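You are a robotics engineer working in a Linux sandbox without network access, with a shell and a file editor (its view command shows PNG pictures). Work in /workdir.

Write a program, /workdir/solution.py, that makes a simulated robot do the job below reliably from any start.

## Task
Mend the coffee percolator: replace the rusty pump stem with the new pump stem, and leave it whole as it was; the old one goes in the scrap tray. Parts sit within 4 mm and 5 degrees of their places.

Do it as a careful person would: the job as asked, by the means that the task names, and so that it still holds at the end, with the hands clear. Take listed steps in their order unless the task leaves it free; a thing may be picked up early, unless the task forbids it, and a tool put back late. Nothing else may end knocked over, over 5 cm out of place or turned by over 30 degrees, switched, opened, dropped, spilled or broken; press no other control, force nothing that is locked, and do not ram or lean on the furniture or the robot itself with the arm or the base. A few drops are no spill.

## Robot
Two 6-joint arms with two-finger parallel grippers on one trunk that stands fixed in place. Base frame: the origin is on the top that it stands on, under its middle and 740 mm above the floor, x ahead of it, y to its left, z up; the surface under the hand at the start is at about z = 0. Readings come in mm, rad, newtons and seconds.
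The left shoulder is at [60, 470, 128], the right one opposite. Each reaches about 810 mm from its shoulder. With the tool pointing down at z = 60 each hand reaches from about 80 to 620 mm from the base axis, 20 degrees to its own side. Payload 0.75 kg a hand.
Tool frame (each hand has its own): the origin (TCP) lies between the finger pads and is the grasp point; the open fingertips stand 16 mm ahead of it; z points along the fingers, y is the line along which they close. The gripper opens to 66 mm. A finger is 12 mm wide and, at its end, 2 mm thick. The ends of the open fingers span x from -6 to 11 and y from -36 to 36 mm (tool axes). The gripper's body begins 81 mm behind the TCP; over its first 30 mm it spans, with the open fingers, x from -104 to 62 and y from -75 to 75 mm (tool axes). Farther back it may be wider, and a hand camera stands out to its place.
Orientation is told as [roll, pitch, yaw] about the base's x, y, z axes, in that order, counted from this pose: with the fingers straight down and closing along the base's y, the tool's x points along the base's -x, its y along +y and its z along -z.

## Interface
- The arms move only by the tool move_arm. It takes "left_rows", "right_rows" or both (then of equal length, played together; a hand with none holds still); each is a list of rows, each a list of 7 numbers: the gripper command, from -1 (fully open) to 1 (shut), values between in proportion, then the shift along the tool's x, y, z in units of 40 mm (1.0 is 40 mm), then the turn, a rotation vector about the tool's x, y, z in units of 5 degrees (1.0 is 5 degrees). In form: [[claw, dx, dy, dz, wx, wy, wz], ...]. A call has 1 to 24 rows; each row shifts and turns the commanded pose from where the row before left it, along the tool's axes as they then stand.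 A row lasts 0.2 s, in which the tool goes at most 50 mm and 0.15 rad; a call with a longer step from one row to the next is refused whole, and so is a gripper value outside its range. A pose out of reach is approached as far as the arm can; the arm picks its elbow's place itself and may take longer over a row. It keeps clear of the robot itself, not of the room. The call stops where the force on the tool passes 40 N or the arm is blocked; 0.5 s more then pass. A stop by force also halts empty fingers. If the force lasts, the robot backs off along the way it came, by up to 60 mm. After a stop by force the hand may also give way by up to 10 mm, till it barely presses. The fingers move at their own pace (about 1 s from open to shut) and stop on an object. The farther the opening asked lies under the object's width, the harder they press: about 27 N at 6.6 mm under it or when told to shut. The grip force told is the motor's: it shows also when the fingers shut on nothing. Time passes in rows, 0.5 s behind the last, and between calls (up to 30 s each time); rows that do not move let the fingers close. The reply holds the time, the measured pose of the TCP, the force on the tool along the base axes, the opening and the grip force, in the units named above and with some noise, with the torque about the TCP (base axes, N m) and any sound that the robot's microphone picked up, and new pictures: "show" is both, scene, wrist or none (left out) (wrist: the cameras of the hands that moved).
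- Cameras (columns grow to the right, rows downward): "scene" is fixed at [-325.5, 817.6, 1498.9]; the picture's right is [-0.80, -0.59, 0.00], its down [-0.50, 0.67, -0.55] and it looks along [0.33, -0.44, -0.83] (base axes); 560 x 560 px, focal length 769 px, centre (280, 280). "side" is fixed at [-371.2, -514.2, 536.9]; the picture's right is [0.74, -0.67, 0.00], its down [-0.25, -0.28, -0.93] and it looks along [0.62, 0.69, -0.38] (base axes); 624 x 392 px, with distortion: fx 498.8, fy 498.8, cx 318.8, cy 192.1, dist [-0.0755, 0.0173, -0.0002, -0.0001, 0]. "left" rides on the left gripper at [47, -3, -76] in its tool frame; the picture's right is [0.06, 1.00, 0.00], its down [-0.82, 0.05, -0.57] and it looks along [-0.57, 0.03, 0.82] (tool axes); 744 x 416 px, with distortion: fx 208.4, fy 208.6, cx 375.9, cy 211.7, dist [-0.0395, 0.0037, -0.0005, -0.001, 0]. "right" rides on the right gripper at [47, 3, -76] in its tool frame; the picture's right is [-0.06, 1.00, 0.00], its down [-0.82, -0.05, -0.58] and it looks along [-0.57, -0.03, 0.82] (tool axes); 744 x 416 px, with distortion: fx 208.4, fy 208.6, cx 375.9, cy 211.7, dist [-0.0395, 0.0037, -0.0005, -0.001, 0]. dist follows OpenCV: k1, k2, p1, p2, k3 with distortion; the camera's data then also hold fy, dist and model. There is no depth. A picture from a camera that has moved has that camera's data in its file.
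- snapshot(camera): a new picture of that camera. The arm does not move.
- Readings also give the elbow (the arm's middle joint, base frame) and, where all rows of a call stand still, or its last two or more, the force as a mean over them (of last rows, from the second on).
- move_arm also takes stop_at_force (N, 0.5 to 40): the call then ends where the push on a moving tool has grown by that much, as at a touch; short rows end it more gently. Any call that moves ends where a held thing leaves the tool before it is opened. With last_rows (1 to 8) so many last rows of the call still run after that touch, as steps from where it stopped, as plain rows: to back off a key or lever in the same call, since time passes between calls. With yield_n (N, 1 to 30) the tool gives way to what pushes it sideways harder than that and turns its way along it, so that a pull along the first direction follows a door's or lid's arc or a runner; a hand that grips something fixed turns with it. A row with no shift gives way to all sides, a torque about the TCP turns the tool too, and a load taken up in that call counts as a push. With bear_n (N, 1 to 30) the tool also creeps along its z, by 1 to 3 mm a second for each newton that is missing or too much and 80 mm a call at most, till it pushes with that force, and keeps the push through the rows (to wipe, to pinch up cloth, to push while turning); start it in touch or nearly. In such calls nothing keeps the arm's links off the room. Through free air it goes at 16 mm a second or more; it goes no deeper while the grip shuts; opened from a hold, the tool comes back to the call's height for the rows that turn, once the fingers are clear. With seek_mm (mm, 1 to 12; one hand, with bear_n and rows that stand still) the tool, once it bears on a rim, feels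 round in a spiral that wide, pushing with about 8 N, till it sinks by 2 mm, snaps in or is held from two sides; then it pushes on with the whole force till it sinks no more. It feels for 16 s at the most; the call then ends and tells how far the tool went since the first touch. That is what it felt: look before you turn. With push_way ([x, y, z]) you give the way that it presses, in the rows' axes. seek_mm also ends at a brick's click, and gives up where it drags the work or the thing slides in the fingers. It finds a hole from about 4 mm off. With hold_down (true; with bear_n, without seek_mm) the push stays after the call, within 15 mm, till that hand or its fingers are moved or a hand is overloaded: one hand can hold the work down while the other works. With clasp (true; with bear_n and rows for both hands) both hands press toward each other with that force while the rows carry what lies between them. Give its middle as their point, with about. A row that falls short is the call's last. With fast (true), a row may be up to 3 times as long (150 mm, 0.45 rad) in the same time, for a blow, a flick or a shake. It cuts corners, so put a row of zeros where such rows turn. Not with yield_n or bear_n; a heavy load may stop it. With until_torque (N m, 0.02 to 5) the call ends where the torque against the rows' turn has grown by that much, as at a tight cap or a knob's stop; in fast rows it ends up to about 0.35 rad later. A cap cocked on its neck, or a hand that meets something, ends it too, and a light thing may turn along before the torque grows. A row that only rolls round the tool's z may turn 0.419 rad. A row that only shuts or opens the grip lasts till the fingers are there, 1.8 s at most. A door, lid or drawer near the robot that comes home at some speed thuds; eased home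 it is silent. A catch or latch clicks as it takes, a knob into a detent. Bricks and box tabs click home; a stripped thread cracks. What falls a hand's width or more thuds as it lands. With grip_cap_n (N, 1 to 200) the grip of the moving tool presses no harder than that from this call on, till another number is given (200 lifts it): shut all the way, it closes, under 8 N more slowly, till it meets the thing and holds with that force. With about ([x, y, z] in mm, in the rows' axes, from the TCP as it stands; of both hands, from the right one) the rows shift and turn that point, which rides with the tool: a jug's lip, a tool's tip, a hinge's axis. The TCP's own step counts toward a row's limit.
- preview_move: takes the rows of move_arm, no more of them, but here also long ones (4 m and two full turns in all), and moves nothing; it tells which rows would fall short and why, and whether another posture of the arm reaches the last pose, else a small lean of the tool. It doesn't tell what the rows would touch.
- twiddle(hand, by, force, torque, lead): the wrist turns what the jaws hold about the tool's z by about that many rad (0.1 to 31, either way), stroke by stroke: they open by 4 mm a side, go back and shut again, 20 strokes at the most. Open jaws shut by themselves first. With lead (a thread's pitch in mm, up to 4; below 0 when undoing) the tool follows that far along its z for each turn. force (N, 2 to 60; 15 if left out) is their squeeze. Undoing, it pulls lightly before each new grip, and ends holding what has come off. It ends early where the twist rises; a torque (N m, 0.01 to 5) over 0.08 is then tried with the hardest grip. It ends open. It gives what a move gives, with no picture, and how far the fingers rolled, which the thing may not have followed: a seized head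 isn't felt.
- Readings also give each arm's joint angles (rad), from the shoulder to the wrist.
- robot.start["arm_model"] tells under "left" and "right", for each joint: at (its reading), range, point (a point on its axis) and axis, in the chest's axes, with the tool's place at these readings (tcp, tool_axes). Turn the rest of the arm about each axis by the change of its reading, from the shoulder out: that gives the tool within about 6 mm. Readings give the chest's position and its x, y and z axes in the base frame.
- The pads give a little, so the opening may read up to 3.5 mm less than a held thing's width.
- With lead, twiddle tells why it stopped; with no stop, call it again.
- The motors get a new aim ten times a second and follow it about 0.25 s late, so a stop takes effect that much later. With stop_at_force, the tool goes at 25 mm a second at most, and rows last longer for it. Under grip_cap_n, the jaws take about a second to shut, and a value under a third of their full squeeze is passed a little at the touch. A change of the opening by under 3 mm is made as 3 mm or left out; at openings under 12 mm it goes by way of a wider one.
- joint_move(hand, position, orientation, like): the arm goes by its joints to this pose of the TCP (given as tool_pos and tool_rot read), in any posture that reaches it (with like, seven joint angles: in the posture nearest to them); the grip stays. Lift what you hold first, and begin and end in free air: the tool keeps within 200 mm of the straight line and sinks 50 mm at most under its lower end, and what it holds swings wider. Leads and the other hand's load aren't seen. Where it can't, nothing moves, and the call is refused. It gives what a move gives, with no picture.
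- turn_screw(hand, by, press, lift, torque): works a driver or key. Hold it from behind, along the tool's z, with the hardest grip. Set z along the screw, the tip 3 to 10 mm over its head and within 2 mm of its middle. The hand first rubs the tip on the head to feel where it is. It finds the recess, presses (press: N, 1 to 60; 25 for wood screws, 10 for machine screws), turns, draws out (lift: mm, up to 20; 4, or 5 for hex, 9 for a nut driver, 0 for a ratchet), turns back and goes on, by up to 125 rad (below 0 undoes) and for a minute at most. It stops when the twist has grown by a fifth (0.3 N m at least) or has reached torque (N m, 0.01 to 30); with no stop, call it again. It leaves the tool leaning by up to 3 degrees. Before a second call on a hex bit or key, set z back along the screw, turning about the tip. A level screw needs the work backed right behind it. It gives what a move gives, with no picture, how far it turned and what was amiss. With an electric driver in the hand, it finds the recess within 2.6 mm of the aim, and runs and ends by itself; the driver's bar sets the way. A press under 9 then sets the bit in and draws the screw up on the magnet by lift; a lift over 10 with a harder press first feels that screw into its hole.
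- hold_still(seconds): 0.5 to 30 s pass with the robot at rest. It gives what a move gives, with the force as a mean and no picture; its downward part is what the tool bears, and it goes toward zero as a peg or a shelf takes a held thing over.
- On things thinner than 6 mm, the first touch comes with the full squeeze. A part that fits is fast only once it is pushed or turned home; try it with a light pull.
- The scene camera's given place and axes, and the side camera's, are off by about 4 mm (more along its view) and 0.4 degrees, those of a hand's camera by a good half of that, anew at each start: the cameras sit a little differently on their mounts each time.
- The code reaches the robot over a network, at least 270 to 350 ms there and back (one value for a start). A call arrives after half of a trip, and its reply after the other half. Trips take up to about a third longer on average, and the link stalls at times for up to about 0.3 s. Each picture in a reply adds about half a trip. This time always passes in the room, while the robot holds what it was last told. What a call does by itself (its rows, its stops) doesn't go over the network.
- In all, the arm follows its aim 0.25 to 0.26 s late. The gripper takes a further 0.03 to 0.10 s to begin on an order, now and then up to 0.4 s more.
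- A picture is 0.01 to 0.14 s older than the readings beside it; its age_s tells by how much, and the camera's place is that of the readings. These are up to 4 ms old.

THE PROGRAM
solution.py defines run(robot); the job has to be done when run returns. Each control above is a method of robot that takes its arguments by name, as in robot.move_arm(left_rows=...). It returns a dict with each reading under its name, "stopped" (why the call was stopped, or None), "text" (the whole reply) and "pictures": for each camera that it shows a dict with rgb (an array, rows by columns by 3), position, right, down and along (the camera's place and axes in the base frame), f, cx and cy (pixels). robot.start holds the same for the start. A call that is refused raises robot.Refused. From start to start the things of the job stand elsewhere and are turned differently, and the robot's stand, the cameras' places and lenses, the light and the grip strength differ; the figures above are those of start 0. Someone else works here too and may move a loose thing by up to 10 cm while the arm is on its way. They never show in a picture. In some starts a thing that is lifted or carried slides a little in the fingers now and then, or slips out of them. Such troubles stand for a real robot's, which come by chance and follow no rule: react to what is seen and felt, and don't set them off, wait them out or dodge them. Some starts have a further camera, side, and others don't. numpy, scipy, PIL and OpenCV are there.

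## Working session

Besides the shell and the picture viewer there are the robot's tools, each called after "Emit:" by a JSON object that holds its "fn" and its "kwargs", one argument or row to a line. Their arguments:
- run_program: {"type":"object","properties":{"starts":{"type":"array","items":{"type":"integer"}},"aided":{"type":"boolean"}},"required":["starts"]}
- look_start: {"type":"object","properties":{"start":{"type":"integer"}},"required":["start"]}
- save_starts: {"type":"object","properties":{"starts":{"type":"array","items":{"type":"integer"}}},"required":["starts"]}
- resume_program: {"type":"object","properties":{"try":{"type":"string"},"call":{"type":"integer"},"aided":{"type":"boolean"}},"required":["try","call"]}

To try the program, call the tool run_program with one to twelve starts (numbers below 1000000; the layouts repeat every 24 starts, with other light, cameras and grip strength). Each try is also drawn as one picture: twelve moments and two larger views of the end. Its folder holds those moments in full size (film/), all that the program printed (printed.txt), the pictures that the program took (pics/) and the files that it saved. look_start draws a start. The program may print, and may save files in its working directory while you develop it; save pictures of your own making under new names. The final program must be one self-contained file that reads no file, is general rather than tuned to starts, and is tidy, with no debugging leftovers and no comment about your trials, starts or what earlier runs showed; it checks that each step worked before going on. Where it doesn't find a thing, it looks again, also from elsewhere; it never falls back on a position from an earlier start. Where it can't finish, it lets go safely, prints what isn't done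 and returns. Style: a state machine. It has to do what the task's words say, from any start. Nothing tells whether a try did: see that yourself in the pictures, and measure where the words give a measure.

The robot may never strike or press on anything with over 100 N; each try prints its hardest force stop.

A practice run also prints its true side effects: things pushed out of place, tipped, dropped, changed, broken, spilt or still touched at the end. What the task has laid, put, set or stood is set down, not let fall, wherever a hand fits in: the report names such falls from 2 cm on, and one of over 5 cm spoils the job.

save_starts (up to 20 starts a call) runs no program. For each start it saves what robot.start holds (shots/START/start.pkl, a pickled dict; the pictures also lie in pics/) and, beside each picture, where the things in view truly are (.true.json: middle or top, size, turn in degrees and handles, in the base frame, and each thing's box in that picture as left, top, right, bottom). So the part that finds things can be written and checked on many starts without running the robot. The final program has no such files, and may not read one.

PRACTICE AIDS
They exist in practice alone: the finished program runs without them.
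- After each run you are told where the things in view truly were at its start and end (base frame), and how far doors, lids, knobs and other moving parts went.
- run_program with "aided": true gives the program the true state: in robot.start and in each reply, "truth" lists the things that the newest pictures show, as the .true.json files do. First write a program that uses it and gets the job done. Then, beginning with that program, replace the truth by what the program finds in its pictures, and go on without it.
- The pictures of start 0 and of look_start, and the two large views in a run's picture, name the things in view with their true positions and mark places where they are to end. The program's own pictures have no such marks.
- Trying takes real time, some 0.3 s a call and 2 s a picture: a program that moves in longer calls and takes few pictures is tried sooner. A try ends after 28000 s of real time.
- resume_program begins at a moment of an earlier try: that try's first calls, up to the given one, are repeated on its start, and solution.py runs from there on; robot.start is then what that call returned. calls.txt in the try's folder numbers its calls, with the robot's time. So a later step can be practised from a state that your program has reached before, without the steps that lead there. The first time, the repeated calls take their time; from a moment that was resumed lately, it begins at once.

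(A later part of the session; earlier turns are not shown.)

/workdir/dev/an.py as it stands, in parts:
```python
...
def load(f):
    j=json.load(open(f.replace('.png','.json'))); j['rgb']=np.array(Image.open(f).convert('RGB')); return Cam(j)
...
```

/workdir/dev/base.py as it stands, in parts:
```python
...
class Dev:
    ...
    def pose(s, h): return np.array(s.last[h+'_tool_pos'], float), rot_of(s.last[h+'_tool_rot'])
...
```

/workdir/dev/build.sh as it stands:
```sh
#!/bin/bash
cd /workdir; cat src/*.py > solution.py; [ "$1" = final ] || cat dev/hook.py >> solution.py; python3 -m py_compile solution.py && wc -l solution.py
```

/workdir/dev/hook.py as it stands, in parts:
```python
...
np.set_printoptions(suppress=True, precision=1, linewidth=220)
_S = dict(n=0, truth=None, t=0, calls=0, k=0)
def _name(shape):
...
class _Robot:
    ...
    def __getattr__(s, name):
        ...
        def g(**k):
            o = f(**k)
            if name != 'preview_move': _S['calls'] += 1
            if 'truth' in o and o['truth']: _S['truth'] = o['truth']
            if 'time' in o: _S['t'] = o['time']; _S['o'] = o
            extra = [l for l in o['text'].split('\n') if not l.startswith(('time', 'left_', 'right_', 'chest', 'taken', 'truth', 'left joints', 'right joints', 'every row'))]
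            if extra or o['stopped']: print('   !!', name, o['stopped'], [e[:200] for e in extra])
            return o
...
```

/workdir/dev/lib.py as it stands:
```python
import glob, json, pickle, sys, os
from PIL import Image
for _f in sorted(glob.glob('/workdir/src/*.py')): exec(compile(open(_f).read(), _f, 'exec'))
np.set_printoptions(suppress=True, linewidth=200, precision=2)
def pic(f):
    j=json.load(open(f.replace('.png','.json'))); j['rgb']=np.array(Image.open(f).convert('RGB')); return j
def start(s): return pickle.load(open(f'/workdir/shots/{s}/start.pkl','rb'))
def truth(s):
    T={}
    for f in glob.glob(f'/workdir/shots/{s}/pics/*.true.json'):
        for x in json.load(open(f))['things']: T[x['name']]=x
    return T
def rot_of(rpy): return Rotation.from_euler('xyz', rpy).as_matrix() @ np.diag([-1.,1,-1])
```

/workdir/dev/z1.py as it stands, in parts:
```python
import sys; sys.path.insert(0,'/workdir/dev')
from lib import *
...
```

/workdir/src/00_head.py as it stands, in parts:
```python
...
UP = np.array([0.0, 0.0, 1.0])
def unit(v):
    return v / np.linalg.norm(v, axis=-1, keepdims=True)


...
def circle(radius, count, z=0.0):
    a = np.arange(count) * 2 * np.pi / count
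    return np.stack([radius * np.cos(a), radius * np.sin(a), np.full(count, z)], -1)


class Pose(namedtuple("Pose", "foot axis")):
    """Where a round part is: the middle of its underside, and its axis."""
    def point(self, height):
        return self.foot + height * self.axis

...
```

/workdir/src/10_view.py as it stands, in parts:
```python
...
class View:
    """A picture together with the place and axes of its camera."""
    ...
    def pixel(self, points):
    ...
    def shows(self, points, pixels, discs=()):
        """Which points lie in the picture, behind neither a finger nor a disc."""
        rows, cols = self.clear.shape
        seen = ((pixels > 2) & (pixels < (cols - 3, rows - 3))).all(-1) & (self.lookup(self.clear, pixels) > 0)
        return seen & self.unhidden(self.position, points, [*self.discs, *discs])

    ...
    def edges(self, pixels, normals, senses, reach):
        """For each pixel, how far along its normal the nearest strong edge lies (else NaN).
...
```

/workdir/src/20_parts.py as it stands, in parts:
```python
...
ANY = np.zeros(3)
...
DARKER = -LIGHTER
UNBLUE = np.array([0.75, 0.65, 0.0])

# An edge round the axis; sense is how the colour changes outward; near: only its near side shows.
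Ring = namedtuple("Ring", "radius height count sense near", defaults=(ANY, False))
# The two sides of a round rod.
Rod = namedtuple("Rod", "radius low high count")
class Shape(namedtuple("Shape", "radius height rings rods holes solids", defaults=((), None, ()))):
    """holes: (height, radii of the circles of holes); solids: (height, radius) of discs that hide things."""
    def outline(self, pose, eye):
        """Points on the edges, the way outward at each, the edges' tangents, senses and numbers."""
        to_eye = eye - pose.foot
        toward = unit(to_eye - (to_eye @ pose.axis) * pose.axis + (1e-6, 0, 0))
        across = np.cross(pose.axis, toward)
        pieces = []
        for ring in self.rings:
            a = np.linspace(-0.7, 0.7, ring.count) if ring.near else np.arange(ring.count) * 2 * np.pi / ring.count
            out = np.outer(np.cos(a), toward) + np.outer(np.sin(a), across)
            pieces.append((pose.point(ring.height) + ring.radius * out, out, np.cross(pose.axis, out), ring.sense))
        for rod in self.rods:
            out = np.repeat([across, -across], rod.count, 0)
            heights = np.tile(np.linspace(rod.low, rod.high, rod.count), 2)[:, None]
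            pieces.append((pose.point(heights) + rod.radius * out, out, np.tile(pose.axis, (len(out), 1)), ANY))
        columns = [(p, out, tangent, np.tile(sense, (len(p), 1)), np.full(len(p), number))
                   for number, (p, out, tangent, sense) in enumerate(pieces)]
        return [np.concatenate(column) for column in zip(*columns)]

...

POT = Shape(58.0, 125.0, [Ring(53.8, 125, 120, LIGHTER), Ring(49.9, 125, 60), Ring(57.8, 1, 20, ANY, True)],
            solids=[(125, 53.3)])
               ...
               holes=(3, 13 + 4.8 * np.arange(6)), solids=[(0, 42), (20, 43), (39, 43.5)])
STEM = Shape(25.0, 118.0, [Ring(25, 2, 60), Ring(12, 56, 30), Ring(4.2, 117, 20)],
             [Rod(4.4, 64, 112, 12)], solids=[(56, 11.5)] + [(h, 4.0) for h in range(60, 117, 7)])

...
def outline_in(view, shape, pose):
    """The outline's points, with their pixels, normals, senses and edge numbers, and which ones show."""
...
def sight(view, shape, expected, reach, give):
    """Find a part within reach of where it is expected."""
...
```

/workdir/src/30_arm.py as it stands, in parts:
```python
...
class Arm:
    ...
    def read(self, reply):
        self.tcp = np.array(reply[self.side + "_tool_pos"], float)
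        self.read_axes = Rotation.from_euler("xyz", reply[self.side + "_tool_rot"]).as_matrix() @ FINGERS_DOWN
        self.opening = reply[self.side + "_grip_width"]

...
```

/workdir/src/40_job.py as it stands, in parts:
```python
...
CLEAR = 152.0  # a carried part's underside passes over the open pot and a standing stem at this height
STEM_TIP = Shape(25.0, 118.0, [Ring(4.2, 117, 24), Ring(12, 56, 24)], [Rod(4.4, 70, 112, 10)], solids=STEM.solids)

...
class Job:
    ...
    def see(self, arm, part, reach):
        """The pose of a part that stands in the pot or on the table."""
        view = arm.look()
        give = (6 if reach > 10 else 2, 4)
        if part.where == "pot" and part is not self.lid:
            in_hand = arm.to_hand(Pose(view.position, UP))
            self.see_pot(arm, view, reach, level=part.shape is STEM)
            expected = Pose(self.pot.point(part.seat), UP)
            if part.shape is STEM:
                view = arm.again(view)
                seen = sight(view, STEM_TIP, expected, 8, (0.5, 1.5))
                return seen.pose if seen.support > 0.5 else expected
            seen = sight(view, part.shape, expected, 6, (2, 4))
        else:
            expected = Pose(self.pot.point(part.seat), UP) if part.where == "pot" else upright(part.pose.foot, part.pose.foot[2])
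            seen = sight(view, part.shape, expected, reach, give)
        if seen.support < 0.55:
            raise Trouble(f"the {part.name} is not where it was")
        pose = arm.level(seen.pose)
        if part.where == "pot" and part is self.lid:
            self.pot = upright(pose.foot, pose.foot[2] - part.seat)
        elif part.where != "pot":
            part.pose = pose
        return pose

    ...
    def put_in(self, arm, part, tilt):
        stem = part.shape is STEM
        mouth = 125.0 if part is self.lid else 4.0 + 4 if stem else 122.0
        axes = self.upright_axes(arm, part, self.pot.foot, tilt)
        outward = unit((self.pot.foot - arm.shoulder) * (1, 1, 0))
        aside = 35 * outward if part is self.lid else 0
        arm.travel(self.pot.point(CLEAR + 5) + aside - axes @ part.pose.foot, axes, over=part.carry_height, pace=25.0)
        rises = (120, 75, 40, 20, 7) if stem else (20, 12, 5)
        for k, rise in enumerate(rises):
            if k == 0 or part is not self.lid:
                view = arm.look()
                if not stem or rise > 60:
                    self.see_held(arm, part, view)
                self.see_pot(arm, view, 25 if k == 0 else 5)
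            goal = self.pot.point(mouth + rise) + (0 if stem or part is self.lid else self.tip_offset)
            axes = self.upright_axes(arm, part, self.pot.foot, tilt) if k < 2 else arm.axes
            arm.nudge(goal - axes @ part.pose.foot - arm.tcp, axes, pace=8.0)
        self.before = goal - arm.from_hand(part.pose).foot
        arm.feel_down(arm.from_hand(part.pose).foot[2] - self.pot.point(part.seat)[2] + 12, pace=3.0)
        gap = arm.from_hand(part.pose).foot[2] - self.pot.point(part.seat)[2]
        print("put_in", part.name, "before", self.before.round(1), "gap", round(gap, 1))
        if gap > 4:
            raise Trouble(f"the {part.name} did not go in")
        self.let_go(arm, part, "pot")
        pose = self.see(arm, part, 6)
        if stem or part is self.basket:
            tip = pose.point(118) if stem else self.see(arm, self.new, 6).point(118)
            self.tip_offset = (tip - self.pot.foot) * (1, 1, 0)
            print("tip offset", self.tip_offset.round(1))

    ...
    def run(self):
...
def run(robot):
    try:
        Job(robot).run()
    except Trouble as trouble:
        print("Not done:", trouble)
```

View /workdir/pics/s.png

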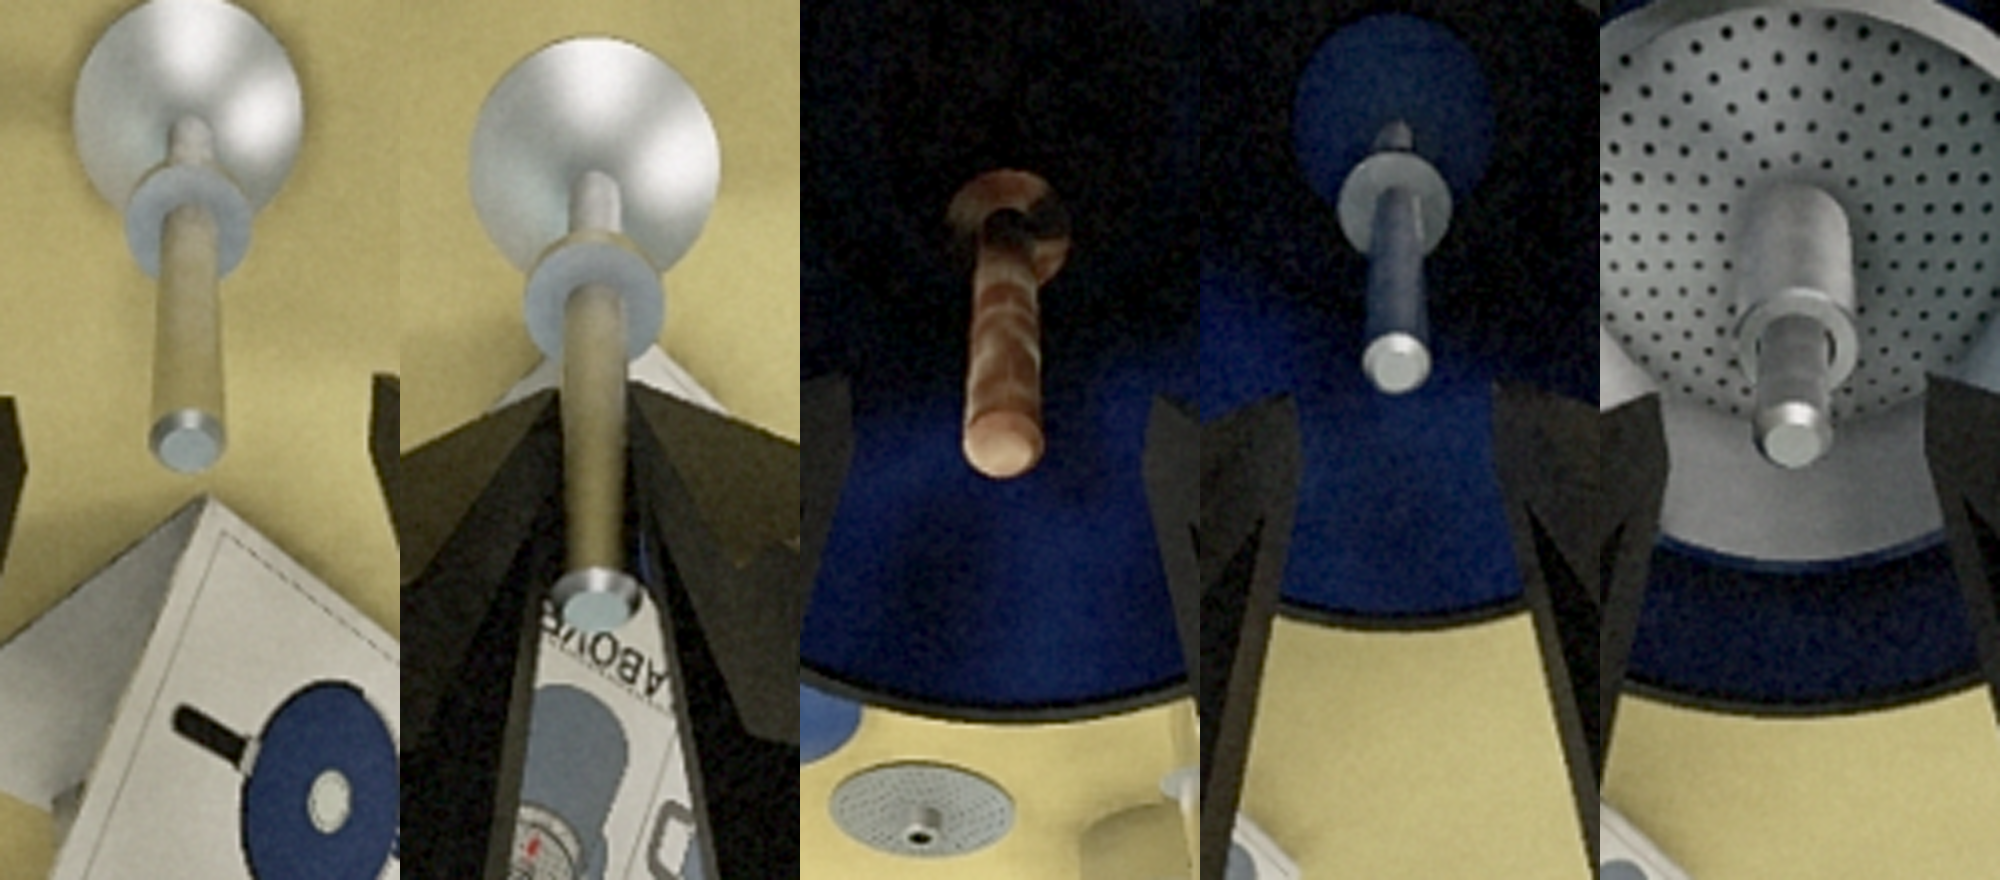

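```bash
cd /workdir; cat >> dev/lib.py <<'E'
def load_fit(run, k):
    d = run if run.startswith('/') else glob.glob(f'/workdir/runs/{run}*')[0]
    f = pickle.load(open(f'{d}/f_{k:03d}.pkl','rb'))
    p = pickle.load(open(f'{d}/p_{f["n"]:03d}.pkl','rb')); p['rgb'] = cv2.imdecode(p['rgb'],1)
    v = View(p, f['position'], f['axes'])
    v.clear = np.unpackbits(f['clear'])[:v.clear.size].reshape(v.clear.shape); v.discs = f['discs']
    f['expected'] = Pose(*f['expected']); f['result'] = Pose(*f['result'])
    return v, f
def overlay(view, shape, pose, size=420, gamma=0.7, pad=25):
    _, px, nr, se, _, seen = outline_in(view, shape, pose)
    lo = np.clip(px.min(0) - pad, 0, None).astype(int); hi = (px.max(0) + pad).astype(int)
    im = (np.clip(view.rgb, 0, 1) ** gamma * 255).astype(np.uint8)[lo[1]:hi[1], lo[0]:hi[0], ::-1]
    z = size / max(im.shape[:2]); im = cv2.resize(im, None, fx=z, fy=z, interpolation=cv2.INTER_CUBIC)
    for p, s in zip((px - lo + 0.5) * z - 0.5, seen):
        if s: cv2.circle(im, (int(p[0] * 8), int(p[1] * 8)), 8, (0, 255, 0), -1, cv2.LINE_AA, 3)
    return im
def sheet(ims, cols, labels=None, out='/workdir/pics/s.png'):
    h = max(i.shape[0] for i in ims); w = max(i.shape[1] for i in ims); rows = -(-len(ims)//cols)
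    S = np.zeros((rows*h, min(cols,len(ims))*w, 3), np.uint8)
    for k, i in enumerate(ims):
        r, c = divmod(k, cols); S[r*h:r*h+i.shape[0], c*w:c*w+i.shape[1]] = i
        if labels: cv2.putText(S, str(labels[k]), (c*w+2, r*h+12), 0, 0.42, (255,0,255), 1)
    cv2.imwrite(out, S)
E
cat > dev/z2.py <<'E'
import sys; sys.path.insert(0,'/workdir/dev')
from lib import *
from scipy.optimize import least_squares
# free-ring fits with the pose of the stem taken from the pot rim (upright, axis through pot centre + free offset)
def ringfit(v, foot, R, h, sense, arc=(0,2*np.pi), reach=2.5):
    to=unit((v.position-foot)*(1,1,0)); ac=np.cross(UP,to)
    a=np.linspace(*arc,60); out=np.outer(np.cos(a),to)+np.outer(np.sin(a),ac)
    x=np.array([0,0,R])
    for it in range(5):
        f=lambda x: v.pixel(foot+x[0]*to+x[1]*ac+h*UP+x[2]*out)
        px=f(x); n=unit(f(x+[0,0,.01])-px)
        m=v.edges(px,n,np.tile(sense,(60,1)),reach); u=np.isfinite(m)
        r=least_squares(lambda y: ((f(y)-px)*n).sum(1)[u]-m[u],x,loss='cauchy',f_scale=0.3); x=r.x
    return x.round(2), (abs(r.fun)<0.4).sum()
for k in (41,):
    v,f=load_fit('008',k); pot=f['result']; print(pot)
    v,_=load_fit('008',42); foot=f['result'].foot+4*UP; foot=_['expected'].foot
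    print('foot',ringfit(v,foot,25,2,np.array([0,0,-1.]),(-2.2,2.2)))
    print('collar',ringfit(v,foot,11,56,DARKER,(-2.4,2.4)))
    print('collar side',ringfit(v,foot,11,53,DARKER,(-1.2,1.2)))
    print('tip',ringfit(v,foot,4.4,116.5,DARKER))
for k in (30,31,32,33,34,36):
    v,f=load_fit('008',k); foot=f['result'].foot; print(k,f['result'])
    print(' foot',ringfit(v,foot,25,2,ANY,(-2.0,2.0)))
    print(' collar',ringfit(v,foot,11,56,np.array([.5,.3,-.8]),(-2.5,2.5)))
    print(' tip',ringfit(v,foot,4.4,116.5,ANY,reach=1.5))
    print(' face',ringfit(v,foot,3,118,ANY,reach=1.5))
E
python3 dev/z2.py
```

```text
Pose(foot=array([214.64,  -6.95,   2.65]), axis=array([0., 0., 1.]))
foot (array([-0.43, -0.  , 24.94]), np.int64(51))
collar (array([-0.23,  0.12, 11.07]), np.int64(60))
collar side (array([-1.52,  0.15, 11.4 ]), np.int64(60))
tip (array([0.11, 0.11, 4.66]), np.int64(54))
30 Pose(foot=array([ 333.94, -167.28,    0.23]), axis=array([-0.  , -0.01,  1.  ]))
 foot (array([ 0.27,  0.14, 24.83]), np.int64(55))
 collar (array([ 0.36,  0.27, 11.16]), np.int64(24))
 tip (array([0.41, 0.08, 4.37]), np.int64(38))
 face (array([0.1 , 0.55, 3.26]), np.int64(54))
31 Pose(foot=array([ 333.35, -168.69,    0.22]), axis=array([0., 0., 1.]))
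 foot (array([ 0.05,  0.05, 24.95]), np.int64(55))
 collar (array([-0.53, -0.06, 11.01]), np.int64(30))
 tip (array([-1.38, -0.19,  4.69]), np.int64(43))
 face (array([-0.5 , -0.18,  4.62]), np.int64(43))
32 Pose(foot=array([ 334.18, -168.44,    1.04]), axis=array([-0., -0.,  1.]))
 foot (array([-0.06,  0.  , 25.03]), np.int64(57))
 collar (array([-0.32, -0.05, 10.94]), np.int64(42))
 tip (array([-0.6 , -0.01,  4.8 ]), np.int64(51))
 face (array([-0.69, -0.12,  3.32]), np.int64(45))
33 Pose(foot=array([ 336.1 , -167.58,  153.88]), axis=array([0.01, 0.01, 1.  ]))
 foot (array([-0.19, -0.  , 25.06]), np.int64(51))
 collar (array([-1.16, -0.04, 10.91]), np.int64(54))
 tip (array([-2.28, -0.1 ,  4.71]), np.int64(50))
 face (array([-0.7 , -0.1 ,  4.59]), np.int64(50))
34 Pose(foot=array([214.18, -13.48, 159.31]), axis=array([0.  , 0.01, 1.  ]))
 foot (array([-0.1 , -0.01, 25.01]), np.int64(60))
 collar (array([12.45, -0.46, 22.5 ]), np.int64(6))
 tip (array([-1.88, -0.08,  4.53]), np.int64(50))
 face (array([-1.75, -0.09,  3.12]), np.int64(44))
36 Pose(foot=array([216.57,  -6.38, 127.85]), axis=array([-0.  ,  0.01,  1.  ]))
 foot (array([-0.05, -0.02, 25.  ]), np.int64(60))
 collar (array([ 0.,  0., 11.]), np.int64(0))
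 tip (array([-1.08, -0.44,  4.54]), np.int64(50))
 face (array([-0.94, -0.42,  3.14]), np.int64(48))
```

```bash
cd /workdir; python3 - <<'E'
import re
p='src/20_parts.py'; s=open(p).read()
s=s.replace('''# An edge round the axis; sense is how the colour changes outward; near: only its near side shows.
Ring = namedtuple("Ring", "radius height count sense near", defaults=(ANY, False))''','''# An edge round the axis. sense: how the colour changes outward; arc: the angles that show, 0 facing the camera.
Ring = namedtuple("Ring", "radius height count sense arc", defaults=(ANY, (0, 2 * np.pi)))
NEAR_SIDE, FAR_SIDE = (-0.7, 0.7), (1.5, 4.8)''')
s=s.replace('''a = np.linspace(-0.7, 0.7, ring.count) if ring.near else np.arange(ring.count) * 2 * np.pi / ring.count''','''a = np.linspace(*ring.arc, 2 * ring.count + 1)[1::2]''')
s=s.replace('Ring(57.8, 1, 20, ANY, True)','Ring(57.8, 1, 20, ANY, NEAR_SIDE)')
s=s.replace('''STEM = Shape(25.0, 118.0, [Ring(25, 2, 60), Ring(12, 56, 30), Ring(4.2, 117, 20)],
             [Rod(4.4, 64, 112, 12)], solids=[(56, 11.5)] + [(h, 4.0) for h in range(60, 117, 7)])''','''STEM = Shape(25.0, 118.0, [Ring(25, 2, 60), Ring(11, 56, 30), Ring(4.6, 116.5, 24, ANY, FAR_SIDE)],
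             [Rod(4.5, 64, 112, 10)], solids=[(55, 10.8)] + [(h, 4.2) for h in (*range(60, 115, 5), 116)])
STEM_IN_POT = STEM._replace(rings=[Ring(4.6, 116.5, 40, UNRED, FAR_SIDE), Ring(11, 56, 24, UNRED)],
                            rods=[Rod(4.5, 80, 114, 8)])''')
s=s.replace('UNBLUE = np.array([0.75, 0.65, 0.0])','UNBLUE = np.array([0.75, 0.65, 0.0])\nUNRED = np.array([-0.9, -0.4, 0.0])')
open(p,'w').write(s)
p='src/40_job.py'; s=open(p).read()
s=re.sub(r'STEM_TIP = .*\n','',s).replace('STEM_TIP','STEM_IN_POT')
s=s.replace('tip = pose.point(118) if stem else self.see(arm, self.new, 6).point(118)','tip = pose.point(118 if stem else 40)')
open(p,'w').write(s)
E
cat > dev/z3.py <<'E'
import sys; sys.path.insert(0,'/workdir/dev')
from lib import *
ims=[]
for k in (23,25,27,42):
    v,f=load_fit('008',k); r=sight(v,STEM_IN_POT,f['expected'],8,(0.5,1.5)); print(k,r.support,r.points,r.pose.point(118)-f['expected'].point(118),np.degrees(r.pose.axis[:2])); ims.append(overlay(v,STEM_IN_POT,r.pose))
for k in (28,29,30,31,32,33,34,36):
    v,f=load_fit('008',k); v.discs=[]; r=sight(v,STEM,f['expected'],f['reach'],f['give']); print(k,r.support,r.points,r.pose.foot,np.degrees(r.pose.axis[:2])); ims.append(overlay(v,STEM,r.pose))
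sheet(ims,6)
E
python3 dev/z3.py; dev/build.sh
```

```text
23 1.0 74 [-0.9  -1.54  0.02] [-0.32 -0.07]
25 1.0 72 [-0.96 -1.54  0.01] [-0.44 -0.12]
27 0.875 68 [-0.92 -1.55  0.03] [-0.4  -0.01]
42 0.925 70 [-0.09 -0.17  0.04] [-0.21 -0.24]
28 1.0 83 [214.55 -13.02 159.65] [0.36 0.78]
29 0.9166666666666666 106 [134.37 195.1    7.71] [-0.19  0.24]
30 0.98 108 [ 333.97 -167.36    0.79] [-0.3  -0.27]
31 0.9583333333333334 116 [ 333.2  -168.81    1.  ] [0.48 0.48]
32 0.9583333333333334 116 [ 334.06 -168.53    1.65] [0.13 0.12]
33 1.0 89 [ 336.   -167.63  154.11] [0.82 0.84]
34 1.0 93 [214.22 -13.39 158.81] [0.44 1.08]
36 1.0 94 [216.63  -6.23 127.17] [0.16 0.86]
930 solution.py
```

View /workdir/pics/s.png

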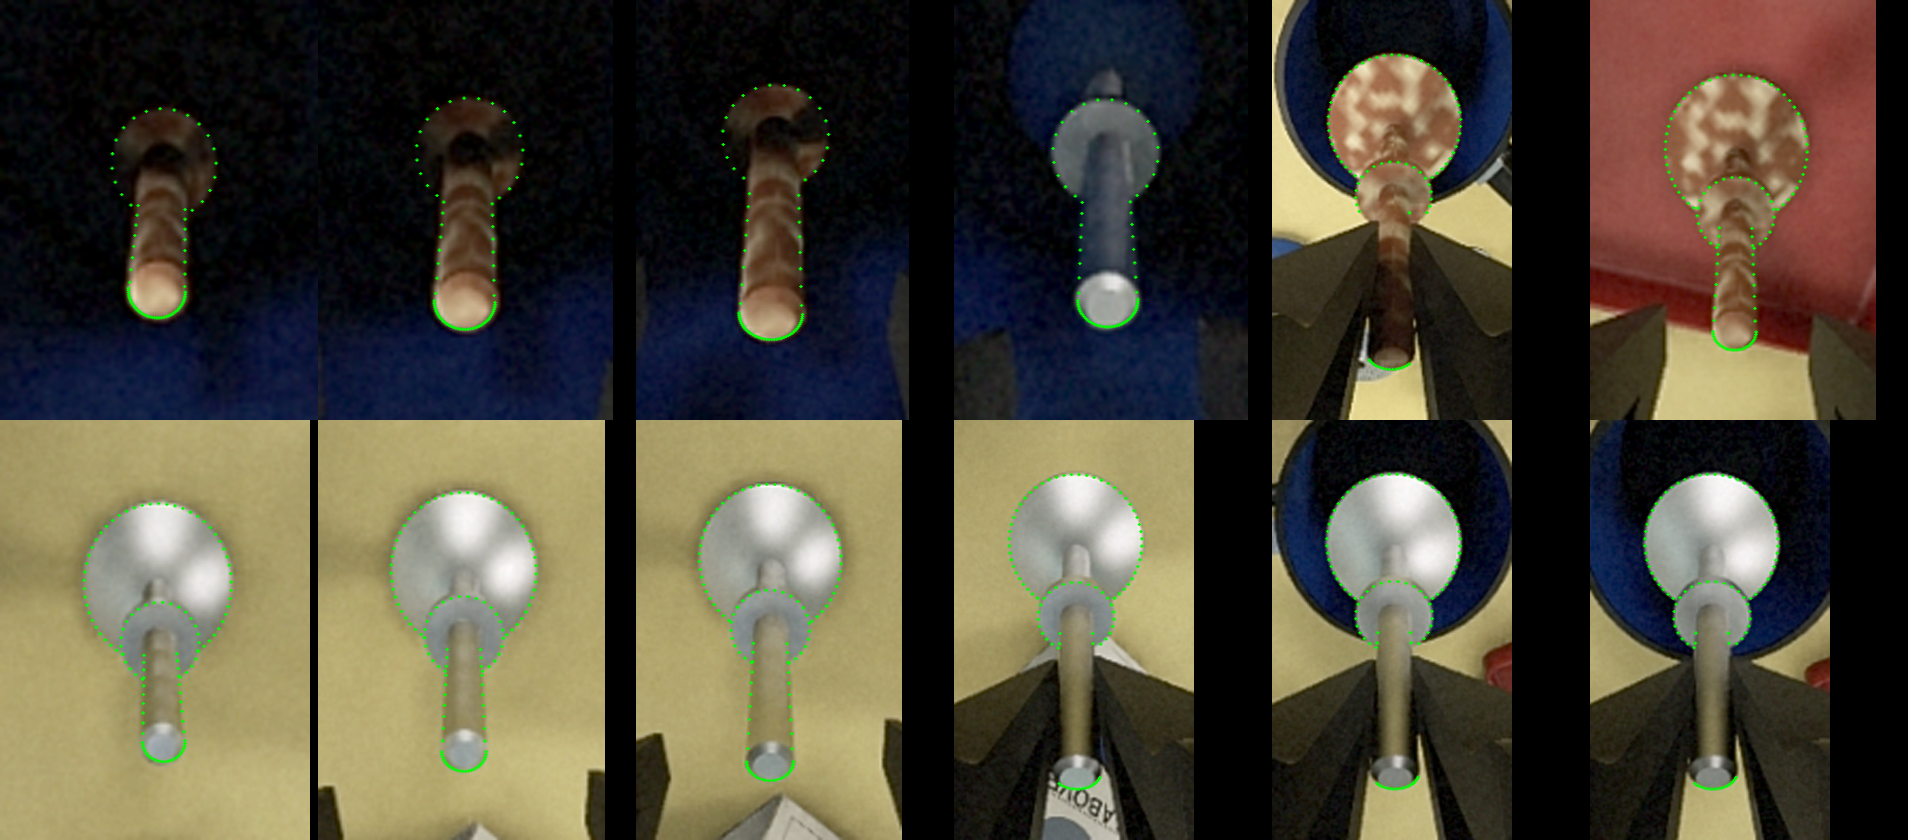

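```bash
cd /workdir; python3 - <<'E'
p='dev/hook.py'; s=open(p).read()
s=s.replace("_S = dict(n=0","_print = print\n_log = open('log.txt', 'w')\ndef print(*a, **k):\n    _print(*a, file=_log, flush=True)\n    if a and str(a[0]).startswith(('Not done', 'Traceback', 'Done', 'Trouble')): _print(*a)\n_S = dict(n=0",1)
s=s.replace("if extra or o['stopped']: print('   !!', name, o['stopped'], [e[:200] for e in extra])","if extra or o['stopped']: print('   !!', name, [e[:60] if 'as much as was asked' in e else e[:300] for e in extra])")
open(p,'w').write(s)
E
dev/build.sh
```

```text
935 solution.py
```

Emit:
{"fn": "run_program", "kwargs": {
  "starts": [0,1,2,3,4,5,6,7],
  "aided": true
}}

```text
start 0: the program ran to its end; ended at 252 s after 161 calls; force stops 0; side effects: perc lid is still touched; picture: runs/009_start0/film.png
truly, at the start (base frame, mm): percolator pot middle [225.0, -14.0, 63.0], turned -22.0 degrees; pump stem middle [336.0, -171.0, 59.0], turned 172.0 degrees; percolator lid middle [218.0, -11.0, 143.0], turned -22.0 degrees; perc scrap top [129.0, 211.0, 4.0], turned -89.0 degrees; leaflet middle [515.0, 109.0, 133.0], turned -93.0 degrees; scrap tray middle [129.0, 211.0, 15.0], turned -89.0 degrees
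truly, at the end (base frame, mm): percolator pot middle [226.0, -15.0, 63.0], turned -23.0 degrees; pump stem middle [218.0, -12.0, 63.0], turned -162.0 degrees; coffee basket middle [219.0, -11.0, 80.0], turned -25.0 degrees; percolator lid middle [222.0, -12.0, 149.0], turned -23.0 degrees; rusty pump stem middle [139.0, 203.0, 63.0], turned -30.0 degrees; perc scrap top [129.0, 211.0, 4.0], turned -89.0 degrees; scrap tray middle [129.0, 211.0, 15.0], turned -89.0 degrees; leaflet middle [515.0, 109.0, 133.0], turned -93.0 degrees
Not done: the lid did not go in

start 1: the program ran to its end; ended at 268 s after 159 calls; force stops 0; side effects: perc lid is still touched; picture: runs/009_start1/film.png
truly, at the start (base frame, mm): percolator pot middle [142.0, -75.0, 63.0], turned -81.0 degrees; pump stem middle [347.0, -188.0, 59.0], turned 172.0 degrees; percolator lid middle [141.0, -67.0, 143.0], turned -81.0 degrees; perc scrap top [161.0, 190.0, 4.0], turned -92.0 degrees; scrap tray middle [161.0, 190.0, 15.0], turned -92.0 degrees; leaflet middle [586.0, 97.0, 133.0], turned -100.0 degrees
truly, at the end (base frame, mm): percolator pot middle [142.0, -76.0, 63.0], turned -81.0 degrees; pump stem middle [140.0, -69.0, 63.0], turned -151.0 degrees; coffee basket middle [141.0, -70.0, 80.0], turned -73.0 degrees; coffee spreader middle [141.0, -69.0, 108.0], turned -76.0 degrees; percolator lid middle [145.0, -67.0, 149.0], turned -80.0 degrees; rusty pump stem middle [158.0, 178.0, 63.0], turned -70.0 degrees; perc scrap top [161.0, 190.0, 4.0], turned -92.0 degrees; scrap tray middle [161.0, 190.0, 15.0], turned -92.0 degrees
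Not done: the lid did not go in

start 2: the program ran to its end; ended at 284 s after 166 calls; force stops 0; side effects: none; picture: runs/009_start2/film.png
truly, at the start (base frame, mm): percolator pot middle [290.0, 9.0, 63.0], turned -130.0 degrees; pump stem middle [284.0, -158.0, 59.0], turned 2.0 degrees; percolator lid middle [295.0, 16.0, 143.0], turned -130.0 degrees; perc scrap top [371.0, 236.0, 4.0], turned -76.0 degrees; scrap tray middle [371.0, 236.0, 15.0], turned -76.0 degrees; leaflet middle [650.0, -19.0, 133.0], turned -107.0 degrees
truly, at the end (base frame, mm): percolator pot middle [290.0, 9.0, 63.0], turned -129.0 degrees; pump stem middle [297.0, 16.0, 63.0], turned 11.0 degrees; percolator lid middle [296.0, 17.0, 143.0], turned -128.0 degrees; rusty pump stem middle [376.0, 230.0, 63.0], turned -107.0 degrees; perc scrap top [371.0, 236.0, 4.0], turned -76.0 degrees; scrap tray middle [371.0, 236.0, 15.0], turned -76.0 degrees

start 3: the program ran to its end; ended at 241 s after 155 calls; force stops 0; side effects: none; picture: runs/009_start3/film.png
truly, at the start (base frame, mm): percolator pot middle [176.0, -33.0, 63.0], turned -100.0 degrees; pump stem middle [363.0, -29.0, 59.0], turned 134.0 degrees; percolator lid middle [178.0, -25.0, 143.0], turned -100.0 degrees; perc scrap top [237.0, 257.0, 4.0], turned -112.0 degrees; scrap tray middle [237.0, 257.0, 15.0], turned -112.0 degrees; leaflet middle [592.0, 46.0, 133.0], turned -107.0 degrees
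truly, at the end (base frame, mm): percolator pot middle [176.0, -33.0, 63.0], turned -100.0 degrees; pump stem middle [176.0, -26.0, 63.0], turned 154.0 degrees; coffee spreader middle [176.0, -27.0, 108.0], turned -102.0 degrees; percolator lid middle [201.0, -251.0, 25.0], turned -116.0 degrees; rusty pump stem middle [272.0, 271.0, 63.0], turned -66.0 degrees; perc scrap top [237.0, 257.0, 4.0], turned -112.0 degrees; scrap tray middle [237.0, 257.0, 15.0], turned -112.0 degrees
Not done: the right arm was stopped: stopped in row 7 (right hand): the held thing left the tool; the commanded pose is now the measured one

start 4: the program ran to its end; ended at 239 s after 149 calls; force stops 0; side effects: none; picture: runs/009_start4/film.png
truly, at the start (base frame, mm): percolator pot middle [157.0, 3.0, 63.0], turned -87.0 degrees; pump stem middle [302.0, -144.0, 59.0], turned -168.0 degrees; percolator lid middle [156.0, 11.0, 143.0], turned -87.0 degrees; perc scrap top [212.0, 247.0, 4.0], turned -88.0 degrees; scrap tray middle [212.0, 247.0, 15.0], turned -88.0 degrees; leaflet middle [628.0, 129.0, 133.0], turned -73.0 degrees
truly, at the end (base frame, mm): percolator pot middle [157.0, 3.0, 63.0], turned -87.0 degrees; pump stem middle [156.0, 12.0, 63.0], turned -143.0 degrees; coffee basket middle [156.0, 11.0, 80.0], turned -87.0 degrees; coffee spreader middle [157.0, 12.0, 108.0], turned -86.0 degrees; percolator lid middle [157.0, -306.0, 25.0], turned -88.0 degrees; rusty pump stem middle [215.0, 219.0, 63.0], turned -69.0 degrees; perc scrap top [212.0, 247.0, 4.0], turned -88.0 degrees; scrap tray middle [212.0, 247.0, 15.0], turned -88.0 degrees
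Not done: the lid is not where it was

start 5: the program ran to its end; ended at 170 s after 103 calls; force stops 0; side effects: none; picture: runs/009_start5/film.png
truly, at the start (base frame, mm): percolator pot middle [173.0, -4.0, 63.0], turned -157.0 degrees; pump stem middle [195.0, -265.0, 59.0], turned -178.0 degrees; percolator lid middle [180.0, 0.0, 143.0], turned -157.0 degrees; perc scrap top [94.0, 231.0, 4.0], turned -99.0 degrees; leaflet middle [461.0, 59.0, 133.0], turned -99.0 degrees; scrap tray middle [94.0, 231.0, 15.0], turned -99.0 degrees
truly, at the end (base frame, mm): percolator pot middle [173.0, -4.0, 63.0], turned -157.0 degrees; pump stem middle [181.0, 0.0, 63.0], turned -157.0 degrees; coffee basket middle [275.0, 388.0, 20.0], turned -106.0 degrees; coffee spreader middle [286.0, 217.0, 8.0], turned -130.0 degrees; percolator lid middle [352.0, -270.0, 25.0], turned 161.0 degrees; rusty pump stem middle [102.0, 210.0, 63.0], turned -165.0 degrees; perc scrap top [94.0, 231.0, 4.0], turned -99.0 degrees; scrap tray middle [94.0, 231.0, 15.0], turned -99.0 degrees; leaflet middle [461.0, 59.0, 133.0], turned -99.0 degrees
Not done: the basket is not where it was

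start 6: the program ran to its end; ended at 175 s after 111 calls; force stops 0; side effects: perc stem is still touched; picture: runs/009_start6/film.png
truly, at the start (base frame, mm): percolator pot middle [289.0, -121.0, 63.0], turned -80.0 degrees; pump stem middle [142.0, -46.0, 59.0], turned 29.0 degrees; percolator lid middle [288.0, -113.0, 143.0], turned -80.0 degrees; perc scrap top [288.0, 205.0, 4.0], turned -99.0 degrees; scrap tray middle [288.0, 205.0, 15.0], turned -99.0 degrees; leaflet middle [532.0, 111.0, 133.0], turned -91.0 degrees
truly, at the end (base frame, mm): percolator pot middle [289.0, -121.0, 63.0], turned -80.0 degrees; pump stem middle [290.0, -113.0, 64.0], turned 7.0 degrees; coffee basket middle [500.0, -232.0, 20.0], turned -110.0 degrees; coffee spreader middle [406.0, -306.0, 8.0], turned -114.0 degrees; percolator lid middle [279.0, -348.0, 25.0], turned -110.0 degrees; rusty pump stem middle [311.0, 218.0, 63.0], turned -50.0 degrees; perc scrap top [288.0, 205.0, 4.0], turned -99.0 degrees; leaflet middle [532.0, 111.0, 133.0], turned -91.0 degrees; scrap tray middle [288.0, 205.0, 15.0], turned -99.0 degrees
Not done: the new stem did not go in

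start 7: the program ran to its end; ended at 143 s after 83 calls; force stops 0; side effects: perc stem is still touched; picture: runs/009_start7/film.png
truly, at the start (base frame, mm): percolator pot middle [158.0, 189.0, 63.0], turned -43.0 degrees; pump stem middle [233.0, 14.0, 59.0], turned -30.0 degrees; percolator lid middle [152.0, 195.0, 143.0], turned -43.0 degrees; perc scrap top [287.0, 425.0, 4.0], turned -110.0 degrees; scrap tray middle [287.0, 425.0, 15.0], turned -110.0 degrees; leaflet middle [420.0, 44.0, 133.0], turned -92.0 degrees
truly, at the end (base frame, mm): percolator pot middle [158.0, 190.0, 63.0], turned -43.0 degrees; pump stem middle [234.0, 15.0, 192.0], turned -26.0 degrees; coffee basket middle [553.0, 521.0, 20.0], turned 42.0 degrees; coffee spreader middle [430.0, 562.0, 8.0], turned 43.0 degrees; percolator lid middle [481.0, 409.0, 25.0], turned 21.0 degrees; rusty pump stem middle [292.0, 442.0, 63.0], turned 14.0 degrees; perc scrap top [287.0, 425.0, 4.0], turned -110.0 degrees; leaflet middle [420.0, 44.0, 133.0], turned -92.0 degrees
Not done: the new stem is not in the hand as it was
```

```bash
cd /workdir; ls runs; du -sh runs; df -h . | tail -1; nproc
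```

```text
003_start0
004_start0
005_start0
006_start0
007_start0
008_start0
009_start0
009_start1
009_start2
009_start3
009_start4
009_start5
009_start6
009_start7
508M	runs
/dev/vda        252G  2.0G   80G   3% /
2
```

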